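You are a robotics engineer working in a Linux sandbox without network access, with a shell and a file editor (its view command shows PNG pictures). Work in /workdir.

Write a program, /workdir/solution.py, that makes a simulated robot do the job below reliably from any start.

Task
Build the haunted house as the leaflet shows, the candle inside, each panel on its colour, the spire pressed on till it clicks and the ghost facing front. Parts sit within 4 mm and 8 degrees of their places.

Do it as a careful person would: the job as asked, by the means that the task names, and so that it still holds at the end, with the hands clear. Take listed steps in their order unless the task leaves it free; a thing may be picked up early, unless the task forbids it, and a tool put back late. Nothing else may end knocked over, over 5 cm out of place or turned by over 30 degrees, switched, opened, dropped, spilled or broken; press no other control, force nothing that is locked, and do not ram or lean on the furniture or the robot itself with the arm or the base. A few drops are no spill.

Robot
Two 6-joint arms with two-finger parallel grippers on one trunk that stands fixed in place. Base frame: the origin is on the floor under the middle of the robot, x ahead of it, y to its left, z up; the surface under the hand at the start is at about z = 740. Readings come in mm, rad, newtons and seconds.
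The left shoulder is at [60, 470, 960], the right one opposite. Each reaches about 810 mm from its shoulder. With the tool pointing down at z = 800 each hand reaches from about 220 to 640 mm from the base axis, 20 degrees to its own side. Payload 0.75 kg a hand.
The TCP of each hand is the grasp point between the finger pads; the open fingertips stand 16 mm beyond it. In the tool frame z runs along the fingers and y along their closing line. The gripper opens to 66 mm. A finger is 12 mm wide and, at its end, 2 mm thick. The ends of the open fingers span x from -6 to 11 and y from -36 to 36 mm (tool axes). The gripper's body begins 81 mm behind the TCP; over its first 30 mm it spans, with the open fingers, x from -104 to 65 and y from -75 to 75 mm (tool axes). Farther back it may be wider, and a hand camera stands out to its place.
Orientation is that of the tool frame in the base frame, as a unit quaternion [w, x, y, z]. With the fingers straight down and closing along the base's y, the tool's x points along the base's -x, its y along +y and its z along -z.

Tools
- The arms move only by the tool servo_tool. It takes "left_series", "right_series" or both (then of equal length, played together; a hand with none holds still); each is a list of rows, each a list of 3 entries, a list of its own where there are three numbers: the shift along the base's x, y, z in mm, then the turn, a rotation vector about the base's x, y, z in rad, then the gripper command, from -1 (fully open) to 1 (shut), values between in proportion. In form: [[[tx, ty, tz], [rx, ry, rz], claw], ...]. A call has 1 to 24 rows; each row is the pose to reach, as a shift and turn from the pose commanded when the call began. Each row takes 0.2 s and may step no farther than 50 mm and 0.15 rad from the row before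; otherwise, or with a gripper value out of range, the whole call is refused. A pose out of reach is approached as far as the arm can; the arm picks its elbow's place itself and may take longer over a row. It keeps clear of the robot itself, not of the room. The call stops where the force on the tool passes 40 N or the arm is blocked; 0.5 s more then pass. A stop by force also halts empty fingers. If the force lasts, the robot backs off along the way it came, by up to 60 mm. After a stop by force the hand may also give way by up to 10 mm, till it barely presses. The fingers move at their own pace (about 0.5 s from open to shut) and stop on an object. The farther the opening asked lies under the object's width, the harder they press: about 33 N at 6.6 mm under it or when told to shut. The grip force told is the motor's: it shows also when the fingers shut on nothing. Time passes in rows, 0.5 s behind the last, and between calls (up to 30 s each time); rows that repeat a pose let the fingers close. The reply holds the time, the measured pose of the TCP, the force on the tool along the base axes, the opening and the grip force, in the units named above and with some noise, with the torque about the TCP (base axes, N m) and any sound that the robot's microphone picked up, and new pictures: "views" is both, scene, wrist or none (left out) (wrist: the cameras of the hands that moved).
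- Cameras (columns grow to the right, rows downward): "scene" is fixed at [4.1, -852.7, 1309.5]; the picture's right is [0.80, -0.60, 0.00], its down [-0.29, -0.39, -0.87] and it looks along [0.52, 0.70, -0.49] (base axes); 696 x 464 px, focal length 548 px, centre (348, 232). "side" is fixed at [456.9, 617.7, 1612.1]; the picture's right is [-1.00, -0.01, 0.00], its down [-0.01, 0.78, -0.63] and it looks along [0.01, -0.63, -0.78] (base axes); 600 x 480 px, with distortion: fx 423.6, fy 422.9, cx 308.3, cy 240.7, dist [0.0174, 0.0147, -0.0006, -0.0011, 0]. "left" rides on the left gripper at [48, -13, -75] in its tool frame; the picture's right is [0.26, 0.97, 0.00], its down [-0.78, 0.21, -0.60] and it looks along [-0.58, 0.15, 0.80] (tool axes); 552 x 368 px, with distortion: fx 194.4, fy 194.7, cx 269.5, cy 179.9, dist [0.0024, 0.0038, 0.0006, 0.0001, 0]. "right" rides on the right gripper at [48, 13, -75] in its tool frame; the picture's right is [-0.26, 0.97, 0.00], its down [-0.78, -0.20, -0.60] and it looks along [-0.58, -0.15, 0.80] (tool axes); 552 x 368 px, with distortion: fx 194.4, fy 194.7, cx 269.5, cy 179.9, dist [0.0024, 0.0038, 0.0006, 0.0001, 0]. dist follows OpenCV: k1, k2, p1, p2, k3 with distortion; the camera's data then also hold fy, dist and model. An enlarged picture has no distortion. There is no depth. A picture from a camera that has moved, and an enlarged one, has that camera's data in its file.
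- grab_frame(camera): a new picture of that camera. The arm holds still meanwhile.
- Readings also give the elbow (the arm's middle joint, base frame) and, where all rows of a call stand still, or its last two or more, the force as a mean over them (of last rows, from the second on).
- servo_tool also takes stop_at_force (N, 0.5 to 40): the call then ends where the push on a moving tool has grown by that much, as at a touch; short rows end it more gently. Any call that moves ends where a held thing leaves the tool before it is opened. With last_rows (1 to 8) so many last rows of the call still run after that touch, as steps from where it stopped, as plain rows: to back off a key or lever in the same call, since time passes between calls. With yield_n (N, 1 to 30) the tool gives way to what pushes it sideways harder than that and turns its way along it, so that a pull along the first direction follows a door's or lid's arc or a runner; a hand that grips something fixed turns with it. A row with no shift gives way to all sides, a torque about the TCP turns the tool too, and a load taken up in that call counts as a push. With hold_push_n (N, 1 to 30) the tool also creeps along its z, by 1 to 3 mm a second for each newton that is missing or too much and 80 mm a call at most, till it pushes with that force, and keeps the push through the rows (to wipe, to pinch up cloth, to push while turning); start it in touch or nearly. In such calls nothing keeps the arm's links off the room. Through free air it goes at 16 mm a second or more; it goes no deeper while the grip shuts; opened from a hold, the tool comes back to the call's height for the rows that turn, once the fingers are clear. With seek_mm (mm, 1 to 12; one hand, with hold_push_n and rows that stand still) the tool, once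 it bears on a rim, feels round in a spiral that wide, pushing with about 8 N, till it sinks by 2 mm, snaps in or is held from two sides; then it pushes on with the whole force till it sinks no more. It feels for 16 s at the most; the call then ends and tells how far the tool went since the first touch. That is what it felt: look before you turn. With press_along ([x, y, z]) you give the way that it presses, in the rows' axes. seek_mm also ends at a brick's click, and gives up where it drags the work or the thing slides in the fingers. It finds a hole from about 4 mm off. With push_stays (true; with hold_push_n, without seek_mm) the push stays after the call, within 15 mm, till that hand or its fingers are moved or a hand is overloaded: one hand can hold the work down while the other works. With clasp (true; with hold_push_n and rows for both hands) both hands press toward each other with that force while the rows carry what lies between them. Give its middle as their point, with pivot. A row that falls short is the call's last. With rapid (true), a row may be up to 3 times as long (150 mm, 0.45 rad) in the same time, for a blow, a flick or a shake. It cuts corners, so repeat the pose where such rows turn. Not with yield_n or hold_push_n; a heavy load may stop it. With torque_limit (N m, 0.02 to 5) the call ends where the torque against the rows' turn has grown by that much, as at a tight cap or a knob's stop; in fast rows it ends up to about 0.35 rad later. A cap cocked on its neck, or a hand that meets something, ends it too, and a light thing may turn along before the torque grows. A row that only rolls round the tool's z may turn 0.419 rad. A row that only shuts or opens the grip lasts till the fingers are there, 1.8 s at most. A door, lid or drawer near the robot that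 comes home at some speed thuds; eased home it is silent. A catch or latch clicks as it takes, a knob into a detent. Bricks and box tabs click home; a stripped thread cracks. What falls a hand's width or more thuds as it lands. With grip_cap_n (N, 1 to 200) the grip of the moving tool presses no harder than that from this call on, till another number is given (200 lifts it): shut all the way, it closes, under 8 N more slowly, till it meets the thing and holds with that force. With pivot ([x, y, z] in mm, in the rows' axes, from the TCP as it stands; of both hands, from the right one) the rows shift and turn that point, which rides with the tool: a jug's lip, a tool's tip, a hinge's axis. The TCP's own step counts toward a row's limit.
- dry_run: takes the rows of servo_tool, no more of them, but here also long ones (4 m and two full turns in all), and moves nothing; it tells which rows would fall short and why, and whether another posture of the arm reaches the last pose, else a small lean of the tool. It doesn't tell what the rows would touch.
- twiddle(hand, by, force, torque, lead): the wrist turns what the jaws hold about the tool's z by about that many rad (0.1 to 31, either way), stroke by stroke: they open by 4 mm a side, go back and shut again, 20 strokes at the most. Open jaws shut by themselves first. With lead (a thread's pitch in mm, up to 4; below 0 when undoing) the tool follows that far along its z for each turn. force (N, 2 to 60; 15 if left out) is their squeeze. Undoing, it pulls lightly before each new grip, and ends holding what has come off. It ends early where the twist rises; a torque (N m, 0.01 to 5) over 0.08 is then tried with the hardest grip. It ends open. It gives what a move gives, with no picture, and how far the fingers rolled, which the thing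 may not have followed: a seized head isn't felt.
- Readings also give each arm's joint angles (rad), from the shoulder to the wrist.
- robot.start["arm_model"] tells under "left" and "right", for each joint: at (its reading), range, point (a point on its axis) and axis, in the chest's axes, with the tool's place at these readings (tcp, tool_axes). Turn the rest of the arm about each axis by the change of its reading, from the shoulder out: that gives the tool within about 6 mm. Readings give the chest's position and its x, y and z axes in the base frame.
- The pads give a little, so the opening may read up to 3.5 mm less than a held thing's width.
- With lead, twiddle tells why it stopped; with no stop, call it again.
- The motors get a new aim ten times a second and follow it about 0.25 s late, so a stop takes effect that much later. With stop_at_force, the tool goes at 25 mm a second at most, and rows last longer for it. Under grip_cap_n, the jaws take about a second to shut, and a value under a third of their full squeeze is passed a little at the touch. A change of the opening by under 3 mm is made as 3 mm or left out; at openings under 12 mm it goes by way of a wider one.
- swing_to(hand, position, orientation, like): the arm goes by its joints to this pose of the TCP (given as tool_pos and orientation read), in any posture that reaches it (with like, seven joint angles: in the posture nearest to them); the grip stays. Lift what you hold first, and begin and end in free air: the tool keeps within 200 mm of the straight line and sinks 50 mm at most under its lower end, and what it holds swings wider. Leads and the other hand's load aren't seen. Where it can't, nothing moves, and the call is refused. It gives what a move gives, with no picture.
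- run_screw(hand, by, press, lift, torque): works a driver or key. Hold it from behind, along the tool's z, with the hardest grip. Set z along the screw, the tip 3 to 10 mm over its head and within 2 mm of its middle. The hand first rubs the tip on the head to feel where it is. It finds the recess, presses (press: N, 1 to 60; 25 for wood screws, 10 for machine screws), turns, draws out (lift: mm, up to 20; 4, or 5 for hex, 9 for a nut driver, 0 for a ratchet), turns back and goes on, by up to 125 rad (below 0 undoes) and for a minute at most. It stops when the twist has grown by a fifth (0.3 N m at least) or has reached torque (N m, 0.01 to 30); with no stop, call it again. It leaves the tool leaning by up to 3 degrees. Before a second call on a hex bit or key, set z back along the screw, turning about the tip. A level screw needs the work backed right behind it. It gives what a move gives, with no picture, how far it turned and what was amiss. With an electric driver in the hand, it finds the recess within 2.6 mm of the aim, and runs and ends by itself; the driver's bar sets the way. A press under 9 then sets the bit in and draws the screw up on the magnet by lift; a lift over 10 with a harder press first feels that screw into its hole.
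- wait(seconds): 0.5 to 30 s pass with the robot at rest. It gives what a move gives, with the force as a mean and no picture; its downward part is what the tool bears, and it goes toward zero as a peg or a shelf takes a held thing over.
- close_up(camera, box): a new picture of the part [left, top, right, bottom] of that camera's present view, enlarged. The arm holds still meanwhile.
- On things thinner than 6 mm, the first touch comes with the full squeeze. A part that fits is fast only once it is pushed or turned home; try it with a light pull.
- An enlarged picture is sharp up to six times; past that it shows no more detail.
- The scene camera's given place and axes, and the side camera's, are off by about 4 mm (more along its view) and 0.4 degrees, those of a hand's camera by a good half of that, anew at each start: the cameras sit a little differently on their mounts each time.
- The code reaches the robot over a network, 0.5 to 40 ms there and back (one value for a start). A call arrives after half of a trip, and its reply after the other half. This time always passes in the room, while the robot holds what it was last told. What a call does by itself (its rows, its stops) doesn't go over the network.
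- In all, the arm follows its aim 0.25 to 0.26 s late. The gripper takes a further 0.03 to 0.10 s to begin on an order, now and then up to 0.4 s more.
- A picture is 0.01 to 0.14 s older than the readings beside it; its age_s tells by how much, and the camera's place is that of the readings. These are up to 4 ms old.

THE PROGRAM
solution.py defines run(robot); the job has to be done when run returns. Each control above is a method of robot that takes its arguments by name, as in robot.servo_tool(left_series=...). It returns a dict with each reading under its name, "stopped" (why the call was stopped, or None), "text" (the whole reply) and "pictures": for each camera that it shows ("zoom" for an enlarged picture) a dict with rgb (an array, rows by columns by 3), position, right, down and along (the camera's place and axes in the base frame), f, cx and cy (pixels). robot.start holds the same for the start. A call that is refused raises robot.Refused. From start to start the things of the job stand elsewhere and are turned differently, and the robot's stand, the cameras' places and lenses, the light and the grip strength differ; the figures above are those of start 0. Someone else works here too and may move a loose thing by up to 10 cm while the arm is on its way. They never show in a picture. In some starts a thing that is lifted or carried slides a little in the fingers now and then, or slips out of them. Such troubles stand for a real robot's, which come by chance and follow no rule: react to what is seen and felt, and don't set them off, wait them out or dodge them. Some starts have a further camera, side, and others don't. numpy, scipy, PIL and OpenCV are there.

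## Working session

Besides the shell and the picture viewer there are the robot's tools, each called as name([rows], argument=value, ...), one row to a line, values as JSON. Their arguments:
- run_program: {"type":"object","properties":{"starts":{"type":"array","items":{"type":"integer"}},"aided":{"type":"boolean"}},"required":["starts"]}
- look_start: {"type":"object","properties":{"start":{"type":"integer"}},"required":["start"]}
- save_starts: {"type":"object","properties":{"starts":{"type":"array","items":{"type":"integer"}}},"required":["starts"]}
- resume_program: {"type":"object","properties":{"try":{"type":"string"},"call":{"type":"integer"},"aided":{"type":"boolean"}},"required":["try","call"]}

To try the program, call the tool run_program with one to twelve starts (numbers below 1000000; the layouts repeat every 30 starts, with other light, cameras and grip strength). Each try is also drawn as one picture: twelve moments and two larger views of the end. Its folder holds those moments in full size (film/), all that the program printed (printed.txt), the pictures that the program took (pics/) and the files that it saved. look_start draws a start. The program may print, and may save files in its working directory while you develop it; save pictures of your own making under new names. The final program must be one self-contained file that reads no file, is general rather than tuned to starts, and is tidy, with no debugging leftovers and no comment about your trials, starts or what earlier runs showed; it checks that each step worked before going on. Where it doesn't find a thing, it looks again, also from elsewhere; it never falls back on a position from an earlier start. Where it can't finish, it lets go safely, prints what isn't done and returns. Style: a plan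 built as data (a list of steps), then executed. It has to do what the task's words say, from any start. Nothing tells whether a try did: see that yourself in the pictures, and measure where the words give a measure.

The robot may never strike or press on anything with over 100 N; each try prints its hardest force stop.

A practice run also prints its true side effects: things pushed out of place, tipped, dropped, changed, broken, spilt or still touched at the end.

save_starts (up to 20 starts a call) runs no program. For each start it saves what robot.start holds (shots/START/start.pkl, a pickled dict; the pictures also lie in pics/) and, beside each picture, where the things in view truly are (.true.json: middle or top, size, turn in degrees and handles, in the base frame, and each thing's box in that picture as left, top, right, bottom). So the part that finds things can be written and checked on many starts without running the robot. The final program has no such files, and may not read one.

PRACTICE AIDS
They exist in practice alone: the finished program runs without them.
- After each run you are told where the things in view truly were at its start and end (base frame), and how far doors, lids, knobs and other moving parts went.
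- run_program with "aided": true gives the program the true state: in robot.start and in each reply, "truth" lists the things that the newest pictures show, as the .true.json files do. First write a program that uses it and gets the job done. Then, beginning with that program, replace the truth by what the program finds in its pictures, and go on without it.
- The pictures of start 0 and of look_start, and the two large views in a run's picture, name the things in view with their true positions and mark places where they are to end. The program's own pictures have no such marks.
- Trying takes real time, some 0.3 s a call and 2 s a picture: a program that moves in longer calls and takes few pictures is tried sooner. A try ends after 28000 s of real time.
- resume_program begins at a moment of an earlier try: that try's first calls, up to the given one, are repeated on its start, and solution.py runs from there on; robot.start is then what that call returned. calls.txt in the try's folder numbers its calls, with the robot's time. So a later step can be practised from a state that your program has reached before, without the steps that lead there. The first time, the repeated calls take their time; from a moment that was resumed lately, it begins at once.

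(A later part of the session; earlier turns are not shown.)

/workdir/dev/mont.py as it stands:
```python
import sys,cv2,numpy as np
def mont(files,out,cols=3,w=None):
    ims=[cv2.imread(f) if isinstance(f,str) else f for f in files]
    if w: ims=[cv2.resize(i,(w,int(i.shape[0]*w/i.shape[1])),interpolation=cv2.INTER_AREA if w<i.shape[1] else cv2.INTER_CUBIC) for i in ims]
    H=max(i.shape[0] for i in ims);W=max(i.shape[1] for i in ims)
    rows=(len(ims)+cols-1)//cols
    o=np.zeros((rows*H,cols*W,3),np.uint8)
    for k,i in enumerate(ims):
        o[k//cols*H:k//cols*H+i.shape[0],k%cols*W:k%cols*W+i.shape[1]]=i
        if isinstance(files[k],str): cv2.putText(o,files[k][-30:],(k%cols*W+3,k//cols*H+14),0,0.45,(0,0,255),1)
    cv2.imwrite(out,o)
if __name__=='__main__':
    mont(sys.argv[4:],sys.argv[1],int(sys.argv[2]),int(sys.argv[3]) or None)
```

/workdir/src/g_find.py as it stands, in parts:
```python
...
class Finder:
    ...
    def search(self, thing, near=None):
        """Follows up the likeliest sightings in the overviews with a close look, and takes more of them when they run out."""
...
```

View /tmp/m.png

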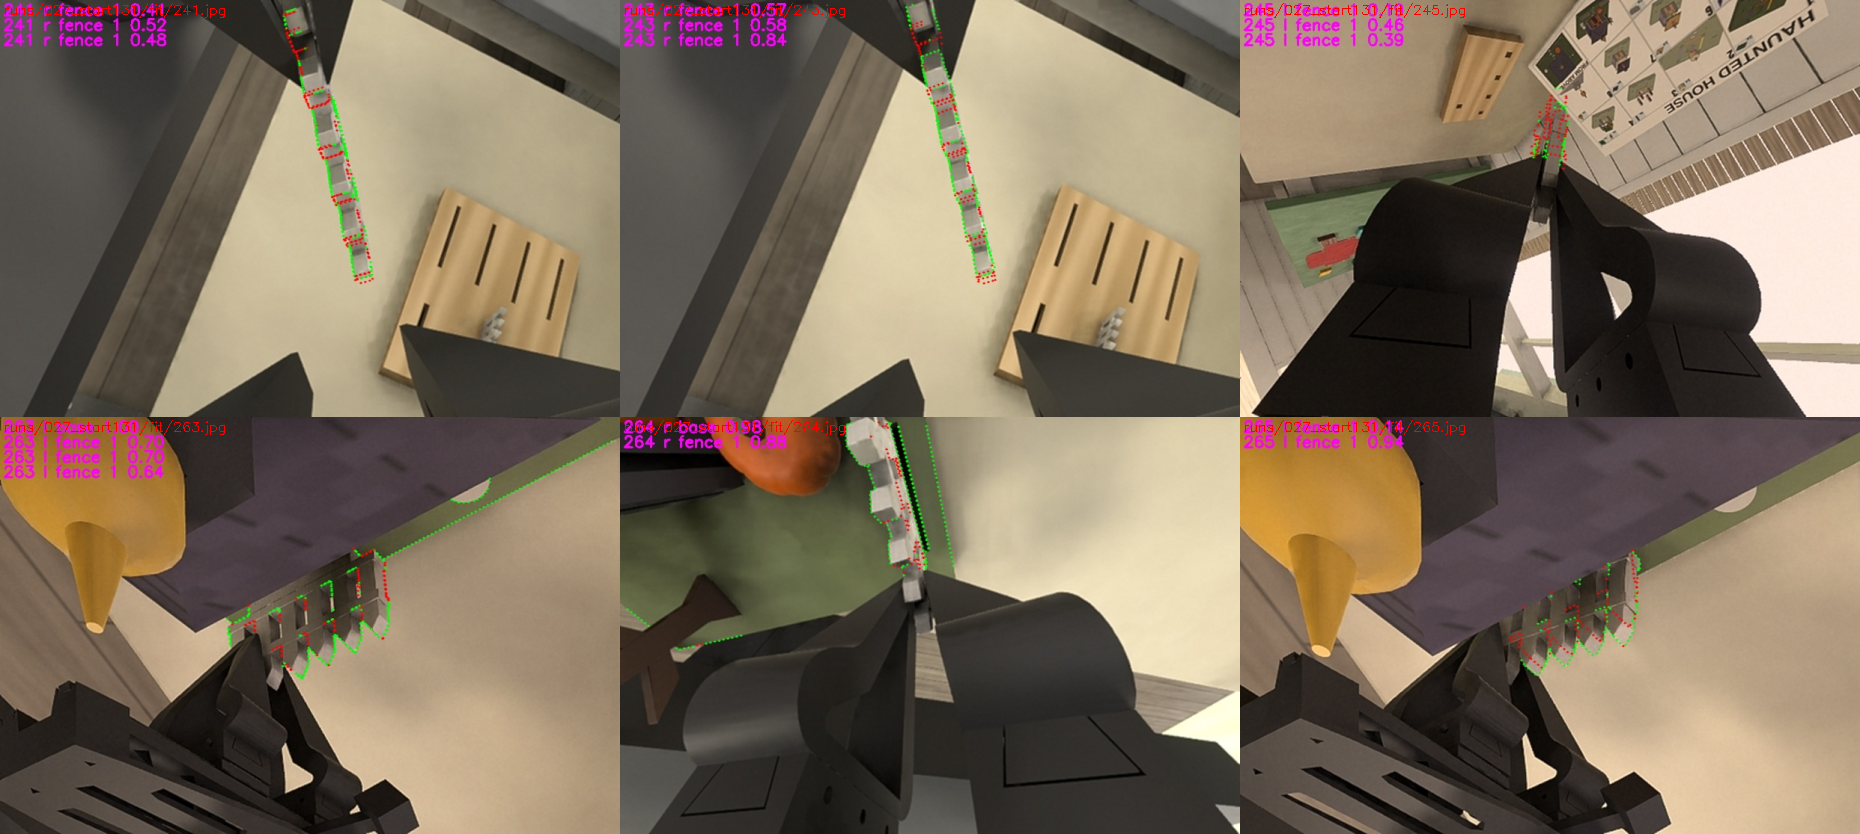

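```bash
cd /workdir; cat > dev/t70.py <<'E'
import glob,re,sys,numpy as np
np.set_printoptions(precision=1,suppress=True,linewidth=200)
def nums(s): return np.array([float(x) for x in re.findall(r'-?\d+\.?\d*(?:e-?\d+)?',s)])
for run in sorted(glob.glob(f'/workdir/runs/{sys.argv[1]}_*')):
    part=None; at=[]
    for line in open(run+'/log.txt'):
        if '=====' in line: part=line.split('=====')[1].split()[1:3]
        if not part or not re.search(sys.argv[2],' '.join(part)): continue
        if ' miss 3 ' in line: m=line.split('miss 3')[1].strip(); at=[]
        if '   at ' in line: at.append(line.split('left')[1].strip())
        if 'is down' in line: print(run[-3:],part[1],m,'|',len(at),at[-1],'|',line.split('is down')[1].strip())
E
python dev/t70.py 027 fence; cat src/f_move.py | head -120
```

```text
126 1 [-0.4  0.8 -3.8] [0.1 0.1 0.1] | 2 [-0.4  2.5  0.8] [-2.5  5.6 11.3] | [ 0.3  0.6  5.4 -8.4 -2.8 -0.1]
126 1 [-0.1  0.2 -3.5] [-0.2 -0.1 -0.1] | 2 [-0.4  2.5  1.2] [-2.8  6.1 16.5] | [ 0.4  0.3  6.1 -9.4 -3.4  0. ]
126 1 [ 0.   0.4 -3.4] [ 0.1 -0.1  0. ] | 2 [1.2 2.  0.7] [ 0.1  0.3 11. ] | [ 1.6  0.7  3.9 -5.7 -0.6  0.2]
126 1 [ 0.5  0.3 -3.8] [-0.  0. -0.] | 2 [-0.5  2.7  1. ] [-5.  12.2 12.9] | [ 0.1  0.8  5.3 -8.2 -2.9 -0.3]
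126 1 [-0.1  0.4 -3.8] [0.1 0.1 0. ] | 2 [1.1 2.7 0.7] [-1.6  5.6 10.2] | [ 1.3  2.9  0.9  0.1 -0.3  0.3]
126 1 [ 0.1 -0.8 -3.7] [-0.1  0.1 -0.1] | 2 [0.2 0.2 0. ] [1.4 0.  7.1] | [ 0.5  0.5 -0.3  0.2 -0.2  0.1]
126 2 [ 1.5 -0.4 -4.4] [-0.4  0.   0.1] | 2 [ 0.2  0.3 -0.4] [-4.3 -5.7  4.8] | [ 0.1  0.  -0.6  0.  -0.   0.2]
127 1 [ 1.3 -0.1 -4.5] [ 0.2 -0.2 -0.3] | 3 [ 1.5 -2.4  1.4] [-6.4 -9.  12.1] | [ 2.  -0.1  5.6  8.9 -1.3  0.2]
127 1 [-0.8  0.4 -4.5] [0.  0.1 0. ] | 1 [-0.1  0.3  0.6] [-0.6  0.3  3.6] | [-0.2  0.4  0.3 -0.1  0.2  0. ]
127 2 [ 0.7  0.3 -2.2] [-0.3 -0.   0.1] | 2 [ 0.1 -0.2  0.1] [ 1.8  2.8 11.2] | [ 0.2  0.1 -0.2 -0.1 -0.1  0. ]
128 1 [-0.2  0.5 -3.6] [ 0.3 -0.1  0.1] | 2 [-3.3  0.3  0.7] [-4.8 -3.6 20.1] | [-0.3  0.2  6.2 -0.1 -9.5  0.4]
128 1 [-1.1 -0.5 -4.2] [-0.   0.2 -0.1] | 3 [-2.9  0.3  1.1] [-9.  -8.  13.6] | [-3.1  0.4  0.9 -0.1  0.4  0.2]
128 2 [ 0.8  0.6 -1.1] [ 0.  -0.2  0.3] | 1 [-0.1 -0.5 -0. ] [-1.3 -2.1  2.7] | [-0.2 -0.7  0.1 -0.2  0.3  0. ]
129 1 [ 0.6  0.5 -3.2] [ 0.  -0.1 -0.1] | 1 [ 0.  -0.1  0.5] [-1.   0.7  4.3] | [-0.1  0.1  0.4  0.4  0.4  0.1]
129 2 [-0.4 -0.1 -4.4] [-0.2  0.   0.2] | 2 [-0.2  0.1 -0.1] [-2.3 -0.1 10.2] | [-0.1  0.2 -0.   0.2  0.2  0.1]
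130 1 [ 0.2  0.8 -2.6] [-0.1 -0.1 -0.2] | 1 [-0.5 -0.4  0.3] [0.7 0.6 3.9] | [-0.1 -0.   0.3  0.3  0.3  0.2]
130 2 [ 0.4  0.2 -3.3] [-0.1 -0.1 -0.1] | 2 [ 0.4 -0.7  0.5] [-2.   0.9 12.4] | [ 0.3 -0.7  0.4 -0.2  0.3 -0.2]
131 1 [-0.2  0.  -3.1] [-0.2  0.2 -0.2] | 2 [-2.6 -1.4  0.8] [-6.1 -6.8 10.8] | [-0.8 -1.   5.1  3.2 -7.8 -0.2]
131 1 [-0.9  0.4 -4.1] [0.  0.2 0.1] | 3 [1.3 0.1 3. ] [ 1.1  2.3 16.8] | [  1.3  -3.2   8.3 -11.3   1.9   0.4]
131 1 [-0.1  0.5 -4.2] [-0.  -0.   0.3] | 1 [-1.7 -1.4 -0. ] [-5.6 -3.5  6.4] | [-3.4 -1.8 -0.3 -0.5  0.6  0.5]
131 2 [ 0.6  0.8 -2.2] [ 0.  -0.  -0.2] | 2 [-0.2 -0.4  0.5] [ 0.1 -1.4  6.5] | [-0.2 -0.3  0.4  0.   0.2 -0. ]
132 1 [-0.2 -0.  -3.6] [0.1 0.2 0.1] | 1 [ 0.6  0.2 -0.4] [-1.7  2.6  4.9] | [ 0.9  0.1 -0.5  0.2 -0.  -0.1]
132 2 [ 0.2 -0.7 -1.3] [-0.1 -0.2 -0.1] | 2 [-0.8 -1.2  0.9] [-2.   2.5 11.6] | [-0.1 -1.1  0.5 -0.4 -0.3 -0.5]
133 1 [-0.4  0.6 -4.7] [ 0.1  0.2 -0. ] | 2 [-0.   2.9  0.6] [-2.9 11.2  9.9] | [ 0.3  0.8  5.7 -9.5 -0.5 -0.1]
133 1 [ 1.   0.1 -3.4] [ 0.1  0.1 -0.1] | 2 [1.3 2.3 0.8] [-1.5  5.7  5.9] | [ 1.8 -0.1  5.7 -8.3 -0.7  0.4]
133 1 [ 0.4  0.5 -4.2] [0.2 0.2 0.1] | 2 [ 1.3  0.4 -1.2] [ 1.9 -0.3  4.7] | [ 1.6  1.5  0.3  2.5 -0.2 -0.1]
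133 1 [ 0.1 -0.6 -4.4] [ 0.4  0.1 -0.1] | 3 [ 0.3 -0.6 -0.6] [-1.   0.9  6.3] | [ 0.2  0.5  0.8 -5.7  0.2 -0.1]
133 2 [ 1.4 -0.1 -3.8] [ 0.  -0.  -0.1] | 2 [ 0.  -0.5  0.6] [-4.   9.1  6.3] | [ 0.1 -0.4  0.5  0.1 -0.1  0. ]
148 1 [0.4 0.9 0.1] [ 0.1 -0.2 -0.4] | 1 [ 0.1 -0.4 -0.1] [ 0.3  2.4 11. ] | [ 0.  -0.2  0.3 -0.4 -0.1  0.3]
148 2 [ 0.6  0.2 -3.1] [-0.   0.2 -0.4] | 3 [ 3.2 -3.8  1.5] [-4.9 -9.2 14.7] | [ 3.3 -3.8  1.5 -0.1 -0.  -0.1]


# ---------------------------------------------------------------- getting about

LEVERS = np.array([560.0, 560.0, 460.0, 330.0, 330.0, 330.0])
MARGIN = 22.0
STEPS = np.array([step for step in itertools.product((-1, 0, 1), repeat=3) if any(step)])


def joint_line(start, goal, step):
    count = int(norm((goal - start) * LEVERS) / step) + 1
    return list(np.linspace(start, goal, count + 1)[1:])


def lift(q):
    """A change of the joints that raises the hand."""
    return np.array([0, -1, 0.35, 0, 0.4 * np.cos(q[3]), 0])


@functools.lru_cache(None)
def views():
    """Ways to look at a point: each line of sight, and the tool's axes for a dozen ways to hold the camera on it."""
    angles = np.array(list(itertools.product(range(0, 360, 15), (10, 22, 35, 48, 62, 76)))) * DEG
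    sights = np.array([tool_axes(heading, np.pi / 2 - slope) for heading, slope in angles])
    holds = np.array([rot_z(roll) @ rot_y(pitch) @ rot_x(aside)
                      for roll in (-0.7, 0, 0.7) for pitch, aside in ((0.08, 0), (0.26, 0), (0.17, -0.45), (0.17, 0.45))])
    return sights[:, :, 2], sights[:, None] @ holds


class Mover:
    """Takes the arms through free air, and finds places to look from."""

    def __init__(self, scene):
        self.scene = scene
        self.random = np.random.default_rng(2)

    def laden(self, arm, q):
        """The arm's posed models, with what it holds."""
        body = arm.body(q)
        return body + [(body[0][0] @ arm.held.local, arm.held.model)] if arm.held else body

    def space_for(self, arm, more=()):
        other = self.scene.other(arm)
        return self.scene.space(more=self.laden(other, other.q) + list(more))

    def escape(self, arm, start, space, wanted):
        """Readings that lead from a posture out into free air, never nearer to anything than at first; or None."""
        T, first = arm.pose_at(start), space.clearance(self.laden(arm, start), wanted)
        queue, seen, most, best = [(0, (0, 0, 0), first, [start])], {(0, 0, 0)}, MARGIN + 3, None
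        while queue and len(seen) < 900 and most < wanted:
            _, cell, room, path = heapq.heappop(queue)
            if room > most:
                most, best = room, path
            for step in set(map(tuple, cell + STEPS)) - seen if most < wanted else ():
                seen.add(step)
                shift = 10.0 * np.array(step)
                q = arm.chain.within(arm.posture(pose(shift) @ T))
                room = space.clearance(self.laden(arm, q), wanted)
                if room > min(first - 1.5, 12) and norm((q - path[-1]) * LEVERS) < 150:
                    heapq.heappush(queue, (0.12 * norm(shift) + 0.06 * shift @ (T[:3, 2] - UP) - room, step, room, path + [q]))
        return best

    def cross(self, arm, start, goal, space):
        """Corners of a way between two postures in free air, or None; a tree grows from each until they meet."""
        def advance(a, b):
            for q in joint_line(a, b, 20):
                if space.clearance(self.laden(arm, q), MARGIN) < MARGIN:
                    break
                a = q
            return a

        def grow(tree, target):
            branch = min(tree, key=lambda branch: norm((branch[-1] - target) * LEVERS))
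            tree.append(branch + [advance(branch[-1], target)])
            return tree[-1]

        trees = [[start]], [[goal]]
        for k in range(300):
            size = min(0.012 * k, 0.4) * self.random.random()
            near = start + (goal - start) * self.random.choice([0, 1, self.random.random()])
            target = near + size * (self.random.uniform(0, 3) * lift(near) + self.random.normal(size=6) * (k > 8))
            one = grow(trees[k % 2], arm.chain.within(target) if k else start)
            two = grow(trees[1 - k % 2], one[-1])
            if np.allclose(one[-1], two[-1]):
                rest = two + one[-2::-1] if k % 2 else one + two[-2::-1]
                corners = [rest.pop(0)]
                while rest:
                    far = next((n for n in range(len(rest) - 1, 0, -1) if np.allclose(advance(corners[-1], rest[n]), rest[n])), 0)
                    corners, rest = corners + [rest[far]], rest[far + 1:]
                return corners
        return None

    def way(self, arm, goal):
        """Readings that lead to the goal without touching anything, closer together near obstacles; or None."""
        space = self.space_for(arm)
        for room in (MARGIN + 4, 55):
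            back = space.clearance(self.laden(arm, goal), 1) >= 1 and self.escape(arm, goal, space, room)
            out = back and self.escape(arm, arm.q, space, room)
            if not out:
                break
            corners = self.cross(arm, out[-1], back[-1], space)
            if corners:
                path = [q for a, b in zip(corners, corners[1:]) for q in joint_line(a, b, 21)]
                path = [q for k, q in enumerate(path, 1 - len(path)) if k % 2 == 0 or space.clearance(self.laden(arm, q), 30) < 30]
                return out[1:] + path + back[-2::-1]
        return None

    def go(self, arm, goal):
        """Goes to these readings; False if there is no free way."""
        for _ in range(3):
            path = self.way(arm, goal)
            if path is None:
                return False
            if arm.follow(path):
                if not arm.in_step:
                    arm.get_in_step()
                return True
        raise Trouble(f'the {arm.side} arm was stopped on its way')

    def travel(self, arm, goal, alone=False):
```

```bash
cd /workdir; for s in 128 131 148; do echo == $s; awk '/===== install fence 1/{f=1} /===== inspect/{f=0} f' runs/027_start$s/log.txt | grep -A8 "is down" | cut -c1-120 | tail -32; done; awk '/===== install fence 1/{f=1} /===== install fence 2/{f=0} f' runs/027_start128/log.txt | cut -c1-120 | head -48
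```

```text
== 128
1589 is down [-0.3  0.2  6.2 -0.1 -9.5  0.4]
1596 miss 16 [  0.4   0.  -17.3] [-0.1 -0.1  0.2]
1598   p226 l base sh 1.00 n 84 su 0 [-0.1 -0.2 -0.   0.  -0.   0. ]
1598   p226 l fence 1 sh 0.92 n 218 su 1 [ 0.1 -0.5 -0.   0.2  0.2 -0. ]
1599   p227 r base sh 0.99 n 116 su 0 [ 0.  0.  0.  0. -0.  0.]
1599   p227 r fence 1 sh 0.92 n 96 su 1 [-0.2 -0.   0.2 -0.5 -0.1  0. ]
1599 TROUBLE the fence 1 has slid in the fingers
1599 route fence 1 1.9 [('right', array([ 293., -109.,  772.]))]
1608   p228 l base sh 0.99 n 137 su 0 [ 0.2 -0.1 -0.1  0.1 -0.   0.1]
--
1634 is down [-3.1  0.4  0.9 -0.1  0.4  0.2]
1643   p235 l base sh 1.00 n 31 su 0 [ 0.2  0.1 -0.   0.   0.   0. ]
1643   p235 l fence 1 sh 0.87 n 255 su 1 [-0.  -1.  -0.3 -0.8 -0.3  0.4]
1643   p236 r base sh 1.00 n 117 su 0 [-0.   0.7  0.  -0.  -0.   0.1]
1643   p236 r fence 1 sh 0.99 n 215 su 1 [-0.2  0.3 -0.   0.2  0.  -0.6]
1643 PLACED fence 1 [ 0.3  0.3 -0.1  0.5  0.3  0.1]
1643 ===== install fence 2 752 cpu 83
1644 route fence 2 6.1 [('left', array([ 330.,  121., 1052.])), ('right', array([ 463., -106.,  772.]))]
1654   p237 l panel rack sh 0.98 n 290 su 2 [ 1.2 -0.1 -0.2 -0.  -0.   0.3]
--
1736 is down [-0.2 -0.7  0.1 -0.2  0.3  0. ]
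1745   p251 l base sh 0.90 n 93 su 0 [-0.1 -0.2  0.  -0.  -0.1  0.1]
1745   p251 l fence 2 sh 0.77 n 308 su 2 [-0.7 -1.8 -0.8  0.1  0.8 -0.9]
1745   p251 l fence 2 sh 0.76 n 317 su 1 [-0.9 -2.4 -1.2  0.2  0.9 -1.1]
1745   p251 l fence 2 sh 0.77 n 316 su 0 [-1.  -2.6 -1.4  0.2  1.  -1.1]
1746   p252 r base sh 0.82 n 128 su 1 [-0.4  0.3  0.3 -0.  -0.  -0.1]
1746   p252 r base sh 0.83 n 131 su 1 [-0.5  0.3  0.4 -0.  -0.  -0.1]
1746   p252 r fence 2 sh 0.99 n 216 su 2 [ 0.3  0.1 -0.3 -0.6 -0.   0.9]
1746 PLACED fence 2 [ 0.2  0.5 -0.1  0.4 -0.6  0.1]
== 131
1725   p266 l fence 1 sh 0.69 n 94 su 0 [ 0.1  0.2 -0.4  0.3 -0.4  0.2]
1726   p267 r base sh 1.00 n 122 su 0 [-0.3 -0.2  0.1 -0.   0.   0. ]
1726   p267 r fence 1 sh 0.90 n 97 su 1 [0.4 0.7 0.4 0.6 0.2 0.2]
1726 TROUBLE the fence 1 has slid in the fingers
--
1843 is down [  1.3  -3.2   8.3 -11.3   1.9   0.4]
1849 miss 16 [ -0.1   0.2 -17.3] [ 0.1  0.1 -0.2]
1851   p282 r panel rack sh 0.82 n 324 su 1 [ 0.7 -0.   0.1  0.1 -0.1 -0.1]
1851   p282 r panel rack sh 0.82 n 324 su 1 [ 0.8 -0.  -0.   0.1 -0.1 -0.1]
1851   p282 r fence 1 sh 0.91 n 174 su 1 [ 0.6  0.2 -0.6  0.2 -0.7  0.2]
1852   p283 l panel rack sh 0.97 n 120 su 0 [-0.2 -0.   0.1 -0.  -0.  -0.1]
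1852   p283 l fence 1 sh 0.81 n 27 su 1 [-0.3 -0.2  0.5  0.   0.2 -0.3]
1852 TROUBLE the fence 1 has slid in the fingers
1852 route fence 1 5.5 [('left', array([ 332.,  118., 1050.])), ('right', array([ 339., -201.,  772.]))]
--
1948 is down [-3.4 -1.8 -0.3 -0.5  0.6  0.5]
1955   p295 l base sh 0.99 n 112 su 0 [ 0.1  0.3  0.1 -0.  -0.   0. ]
1955   p295 l fence 1 sh 0.00 n 0 su 0 [0. 0. 0. 0. 0. 0.]
1955   p295 l fence 1 sh 0.00 n 0 su 0 [0. 0. 0. 0. 0. 0.]
1955   p295 l fence 1 sh 0.77 n 12 su 1 [ 0.8  0.2 -1.  -3.5 -5.3  0.3]
1955 TROUBLE the fence 1 is not where it was
1966   p296 r base sh 0.98 n 344 su 1 [ 0.9 -0.  -0.1  0.  -0.  -0.1]
1973   p297 r fence 1 sh 0.61 n 66 su 0 [ 0.1 -0.8 -0.1 -0.5 -0.1 -0.1]
1973   p297 r fence 1 sh 0.59 n 64 su 0 [ 0.1 -0.9 -0.2 -0.6 -0.2 -0.2]
--
2134 is down [-0.2 -0.3  0.4  0.   0.2 -0. ]
2141   p321 l base sh 1.00 n 32 su 0 [ 0.1  0.   0.  -0.   0.   0. ]
2141   p321 l fence 2 sh 0.89 n 234 su 1 [ 0.  -1.3 -0.1 -0.3 -0.1 -0.1]
2142   p322 r base sh 0.63 n 99 su 1 [-0.6  0.5  0.3 -0.  -0.  -0. ]
2142   p322 r base sh 0.63 n 100 su 0 [-0.7  0.5  0.3 -0.  -0.1 -0.1]
2142   p322 r fence 2 sh 0.99 n 185 su 0 [-0.1  0.3 -0.1  0.  -0.   0.3]
2142 PLACED fence 2 [ 0.   0.7 -0.2  0.3  0.1 -0.1]
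== 148
1629 is down [ 0.  -0.2  0.3 -0.4 -0.1  0.3]
1637   p243 l base sh 1.00 n 28 su 0 [ 0.2  0.1 -0.   0.   0.   0.1]
1637   p243 l fence 1 sh 0.74 n 258 su 1 [-1.3 -1.  -0.6 -0.   0.3  0.2]
1637   p243 l fence 1 sh 0.69 n 244 su 0 [-1.5 -1.2 -0.8 -0.1  0.3  0.3]
1637   p243 l fence 1 sh 0.74 n 253 su 0 [-1.6 -1.2 -0.9 -0.1  0.3  0.3]
1638   p244 r base sh 0.98 n 134 su 0 [-0.4  0.  -0.1 -0.   0.  -0.1]
1638   p244 r fence 1 sh 0.99 n 221 su 0 [ 0.3 -0.   0.1 -0.  -0.1 -0. ]
1638 PLACED fence 1 [ 0.2  0.3 -0.3  0.  -0.1 -0.2]
1638 ===== install fence 2 777 cpu 84
--
1759 is down [ 3.3 -3.8  1.5 -0.1 -0.  -0.1]
1765   p264 l base sh 0.72 n 97 su 0 [-0.   0.3 -0.  -0.   0.  -0. ]
1766   p264 l base sh 0.70 n 95 su 0 [-0.1  0.3  0.  -0.   0.  -0. ]
1766   p264 l fence 2 sh 0.00 n 0 su 0 [0. 0. 0. 0. 0. 0.]
1766   p264 l fence 2 sh 0.00 n 0 su 0 [0. 0. 0. 0. 0. 0.]
1766   p264 l fence 2 sh 0.00 n 0 su 0 [0. 0. 0. 0. 0. 0.]
1766 TROUBLE the fence 2 is not where it was
1777   p265 l base sh 0.97 n 272 su 0 [ 0.4 -0.7 -0.  -0.   0.  -0. ]
1784   p266 r fence 2 sh 0.89 n 127 su 0 [ 0.6 -0.4  0.2  0.6 -0.2  0.4]
1490 ===== install fence 1 673 cpu 76
1490 route fence 1 6.1 [('left', array([ 330.,  121., 1052.])), ('right', array([ 293., -109.,  772.]))]
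1504   p213 l panel rack sh 0.99 n 205 su 1 [-0.3 -0.5 -0.5 -0.1  0.1 -0.1]
1504   p213 l fence 1 sh 0.96 n 59 su 0 [ 0.2  0.  -0.1  0.1 -0.5  0.2]
1506   p214 l panel rack sh 0.86 n 131 su 0 [-0.1 -0.2 -0.1 -0.1 -0.  -0. ]
1506   p214 l fence 1 sh 0.98 n 57 su 0 [-0.  -0.1  0.1  0.   0.1 -0.1]
1508   p215 l panel rack sh 0.81 n 94 su 0 [ 0.   0.3  0.1  0.   0.  -0. ]
1508   p215 l panel rack sh 0.81 n 94 su 0 [ 0.   0.4  0.1  0.   0.1 -0. ]
1508   p215 l fence 1 sh 0.97 n 53 su 0 [-0.1 -0.2 -0.1  0.   0.   0.1]
1510 reach miss [ 0.4 -1.6 -0.2] [ 0.1  0.1 -0.1]
1512 grip 5.1 [ 0.4 -0.  -0.2  0.   0.1  0. ]
1515 lifted [ 0.2 -0.5 29.3] [ 3.2 -0.9 -2.4]
1515   p216 l fence 1 sh 0.92 n 23 su 0 [-0.2 -0.3  0.5 -0.5  0.4 -0. ]
1532   p217 l fence 1 sh 0.70 n 36 su 0 [ 0.2  0.1 -0.1  0.5  0.2  0. ]
1532   p217 l fence 1 sh 0.61 n 35 su 0 [ 0.4  0.1 -0.8  0.8  0.4 -0.1]
1532   p217 l fence 1 sh 0.70 n 26 su 0 [ 0.4  1.  -1.1  3.2  1.3  1.3]
1541   p218 r fence 1 sh 0.94 n 143 su 1 [-0.6 -1.   0.6 -0.4 -0.1  0.1]
1543   p219 r fence 1 sh 0.95 n 151 su 0 [ 0.  -0.4  0.1  0.  -0.1  0.1]
1546 reach miss [0.2 1.  0.3] [-0.  -0.1 -0. ]
1548 grip 5.1 [ 0.2  0.   0.3 -0.  -0.1 -0. ]
1552   p220 r fence 1 sh 0.88 n 109 su 0 [ 0.2 -0.6  0.   0.1  0.4  0.1]
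1575   p221 l base sh 1.00 n 121 su 0 [ 0.1 -0.4  0.   0.  -0.   0. ]
1575   p221 l fence 1 sh 0.95 n 240 su 2 [ 0.7 -0.5  0.8  0.3  0.   0.3]
1576   p222 r base sh 0.97 n 108 su 1 [ 0.5 -0.7  0.1  0.  -0.  -0.1]
1576   p222 r fence 1 sh 0.83 n 88 su 2 [-0.5 -0.2 -0.2 -0.4 -0.1  0. ]
1578 miss 16 [  0.6  -1.  -16.9] [-0.2  0.2 -0. ]
1579   p223 l base sh 1.00 n 86 su 0 [-0.   0.1 -0.1  0.  -0.  -0. ]
1579   p223 l fence 1 sh 0.88 n 225 su 1 [ 0.2 -0.1 -0.7  0.3  0.   0.1]
1580   p224 r base sh 0.98 n 113 su 0 [ 0.1 -0.2  0.   0.   0.   0. ]
1580   p224 r fence 1 sh 0.92 n 93 su 2 [-0.4 -0.2 -0.1 -0.4 -0.1  0. ]
1580 miss 10 [ -1.1  -1.2 -11.6] [-0.3  0.3 -0.2]
1581 miss 6 [-1.1 -0.9 -7.2] [-0.4  0.3 -0. ]
1583 miss 3 [-0.2  0.5 -3.6] [ 0.3 -0.1  0.1]
1585    at 0 left [-1.9  0.8  4.5] [-4.9 -2.8  9.1]
1588    at 0 left [-3.3  0.3  0.7] [-4.8 -3.6 20.1]
1589   p225 l fence 1 sh 0.28 n 62 su 0 [-0.4  0.  -0.8  0.   0.3  0. ]
1589   p225 l fence 1 sh 0.91 n 215 su 2 [  3.3  -0.5   5.6   0.1 -10.1   0.1]
1589 is down [-0.3  0.2  6.2 -0.1 -9.5  0.4]
1596 miss 16 [  0.4   0.  -17.3] [-0.1 -0.1  0.2]
1598   p226 l base sh 1.00 n 84 su 0 [-0.1 -0.2 -0.   0.  -0.   0. ]
1598   p226 l fence 1 sh 0.92 n 218 su 1 [ 0.1 -0.5 -0.   0.2  0.2 -0. ]
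1599   p227 r base sh 0.99 n 116 su 0 [ 0.  0.  0.  0. -0.  0.]
1599   p227 r fence 1 sh 0.92 n 96 su 1 [-0.2 -0.   0.2 -0.5 -0.1  0. ]
1599 TROUBLE the fence 1 has slid in the fingers
1599 route fence 1 1.9 [('right', array([ 293., -109.,  772.]))]
1608   p228 l base sh 0.99 n 137 su 0 [ 0.2 -0.1 -0.1  0.1 -0.   0.1]
1608   p228 l fence 1 sh 0.96 n 213 su 0 [ 0.5 -0.1 -0.3 -0.1  0.4 -0.1]
1608   p229 r base sh 0.97 n 128 su 0 [ 0.2  0.3  0.   0.  -0.  -0. ]
```

```bash
cd /workdir; grep -n "p23[0-6] \|  at 0" runs/027_start128/log.txt | cut -c1-130 | tail -24; python dev/mont.py /tmp/m.png 2 900 runs/027_start128/fit/{223,225,234,235}.jpg
```

```text
866:1588    at 0 left [-3.3  0.3  0.7] [-4.8 -3.6 20.1]
882:1612   p230 l base sh 1.00 n 100 su 0 [-0.  -0.2 -0.   0.  -0.  -0. ]
883:1612   p230 l fence 1 sh 0.80 n 190 su 0 [-0.1 -0.4 -0.2 -0.1 -0.1  0. ]
884:1612   p230 l fence 1 sh 0.89 n 208 su 3 [ 0.2 -1.4 -0.6 -2.5 -0.7  0.5]
885:1612   p230 l fence 1 sh 0.85 n 204 su 2 [ 0.6 -2.5 -1.4 -3.4 -1.3  1. ]
886:1613   p231 r base sh 0.99 n 111 su 0 [ 0.1  0.  -0.  -0.  -0.   0. ]
887:1613   p231 r fence 1 sh 0.93 n 96 su 0 [-0.3 -0.   0.1 -0.1 -0.1 -0. ]
892:1621   p232 l base sh 1.00 n 100 su 0 [-0.  0. -0.  0. -0. -0.]
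893:1621   p232 l fence 1 sh 0.84 n 188 su 0 [ 0.5 -0.2 -0.3 -0.1  0.2 -0.1]
894:1621   p232 l fence 1 sh 0.91 n 211 su 3 [ 0.7 -1.5 -0.8 -2.6 -0.4 -0. ]
895:1621   p232 l fence 1 sh 0.85 n 203 su 1 [ 1.  -2.2 -1.4 -3.5 -1.   0.7]
896:1622   p233 r base sh 0.99 n 115 su 0 [-0.1  0.2  0.1  0.  -0.   0.1]
897:1622   p233 r fence 1 sh 0.91 n 96 su 1 [-0.5  0.1  0.1  0.  -0.1 -0. ]
901:1628    at 0 left [-2.2  0.3  4. ] [-2.5 -2.7  7. ]
902:1631    at 0 left [-2.7  0.2  1.4] [-7.5 -4.9  8.5]
903:1633    at 0 left [-2.9  0.3  1.1] [-9.  -8.  13.6]
904:1634   p234 l fence 1 sh 0.25 n 47 su 1 [-0.8  0.2 -1.3  0.1  0.8  0. ]
905:1634   p234 l fence 1 sh 0.38 n 63 su 0 [ 1.1 -0.2 -1.4 -0.4 -0.4 -0. ]
906:1634   p234 l fence 1 sh 0.27 n 58 su 1 [ 2.3  2.   1.7  1.  -7.3  3.9]
908:1643   p235 l base sh 1.00 n 31 su 0 [ 0.2  0.1 -0.   0.   0.   0. ]
909:1643   p235 l fence 1 sh 0.87 n 255 su 1 [-0.  -1.  -0.3 -0.8 -0.3  0.4]
910:1643   p236 r base sh 1.00 n 117 su 0 [-0.   0.7  0.  -0.  -0.   0.1]
911:1643   p236 r fence 1 sh 0.99 n 215 su 1 [-0.2  0.3 -0.   0.2  0.  -0.6]
953:1735    at 0 left [-0.1 -0.5 -0. ] [-1.3 -2.1  2.7]
```

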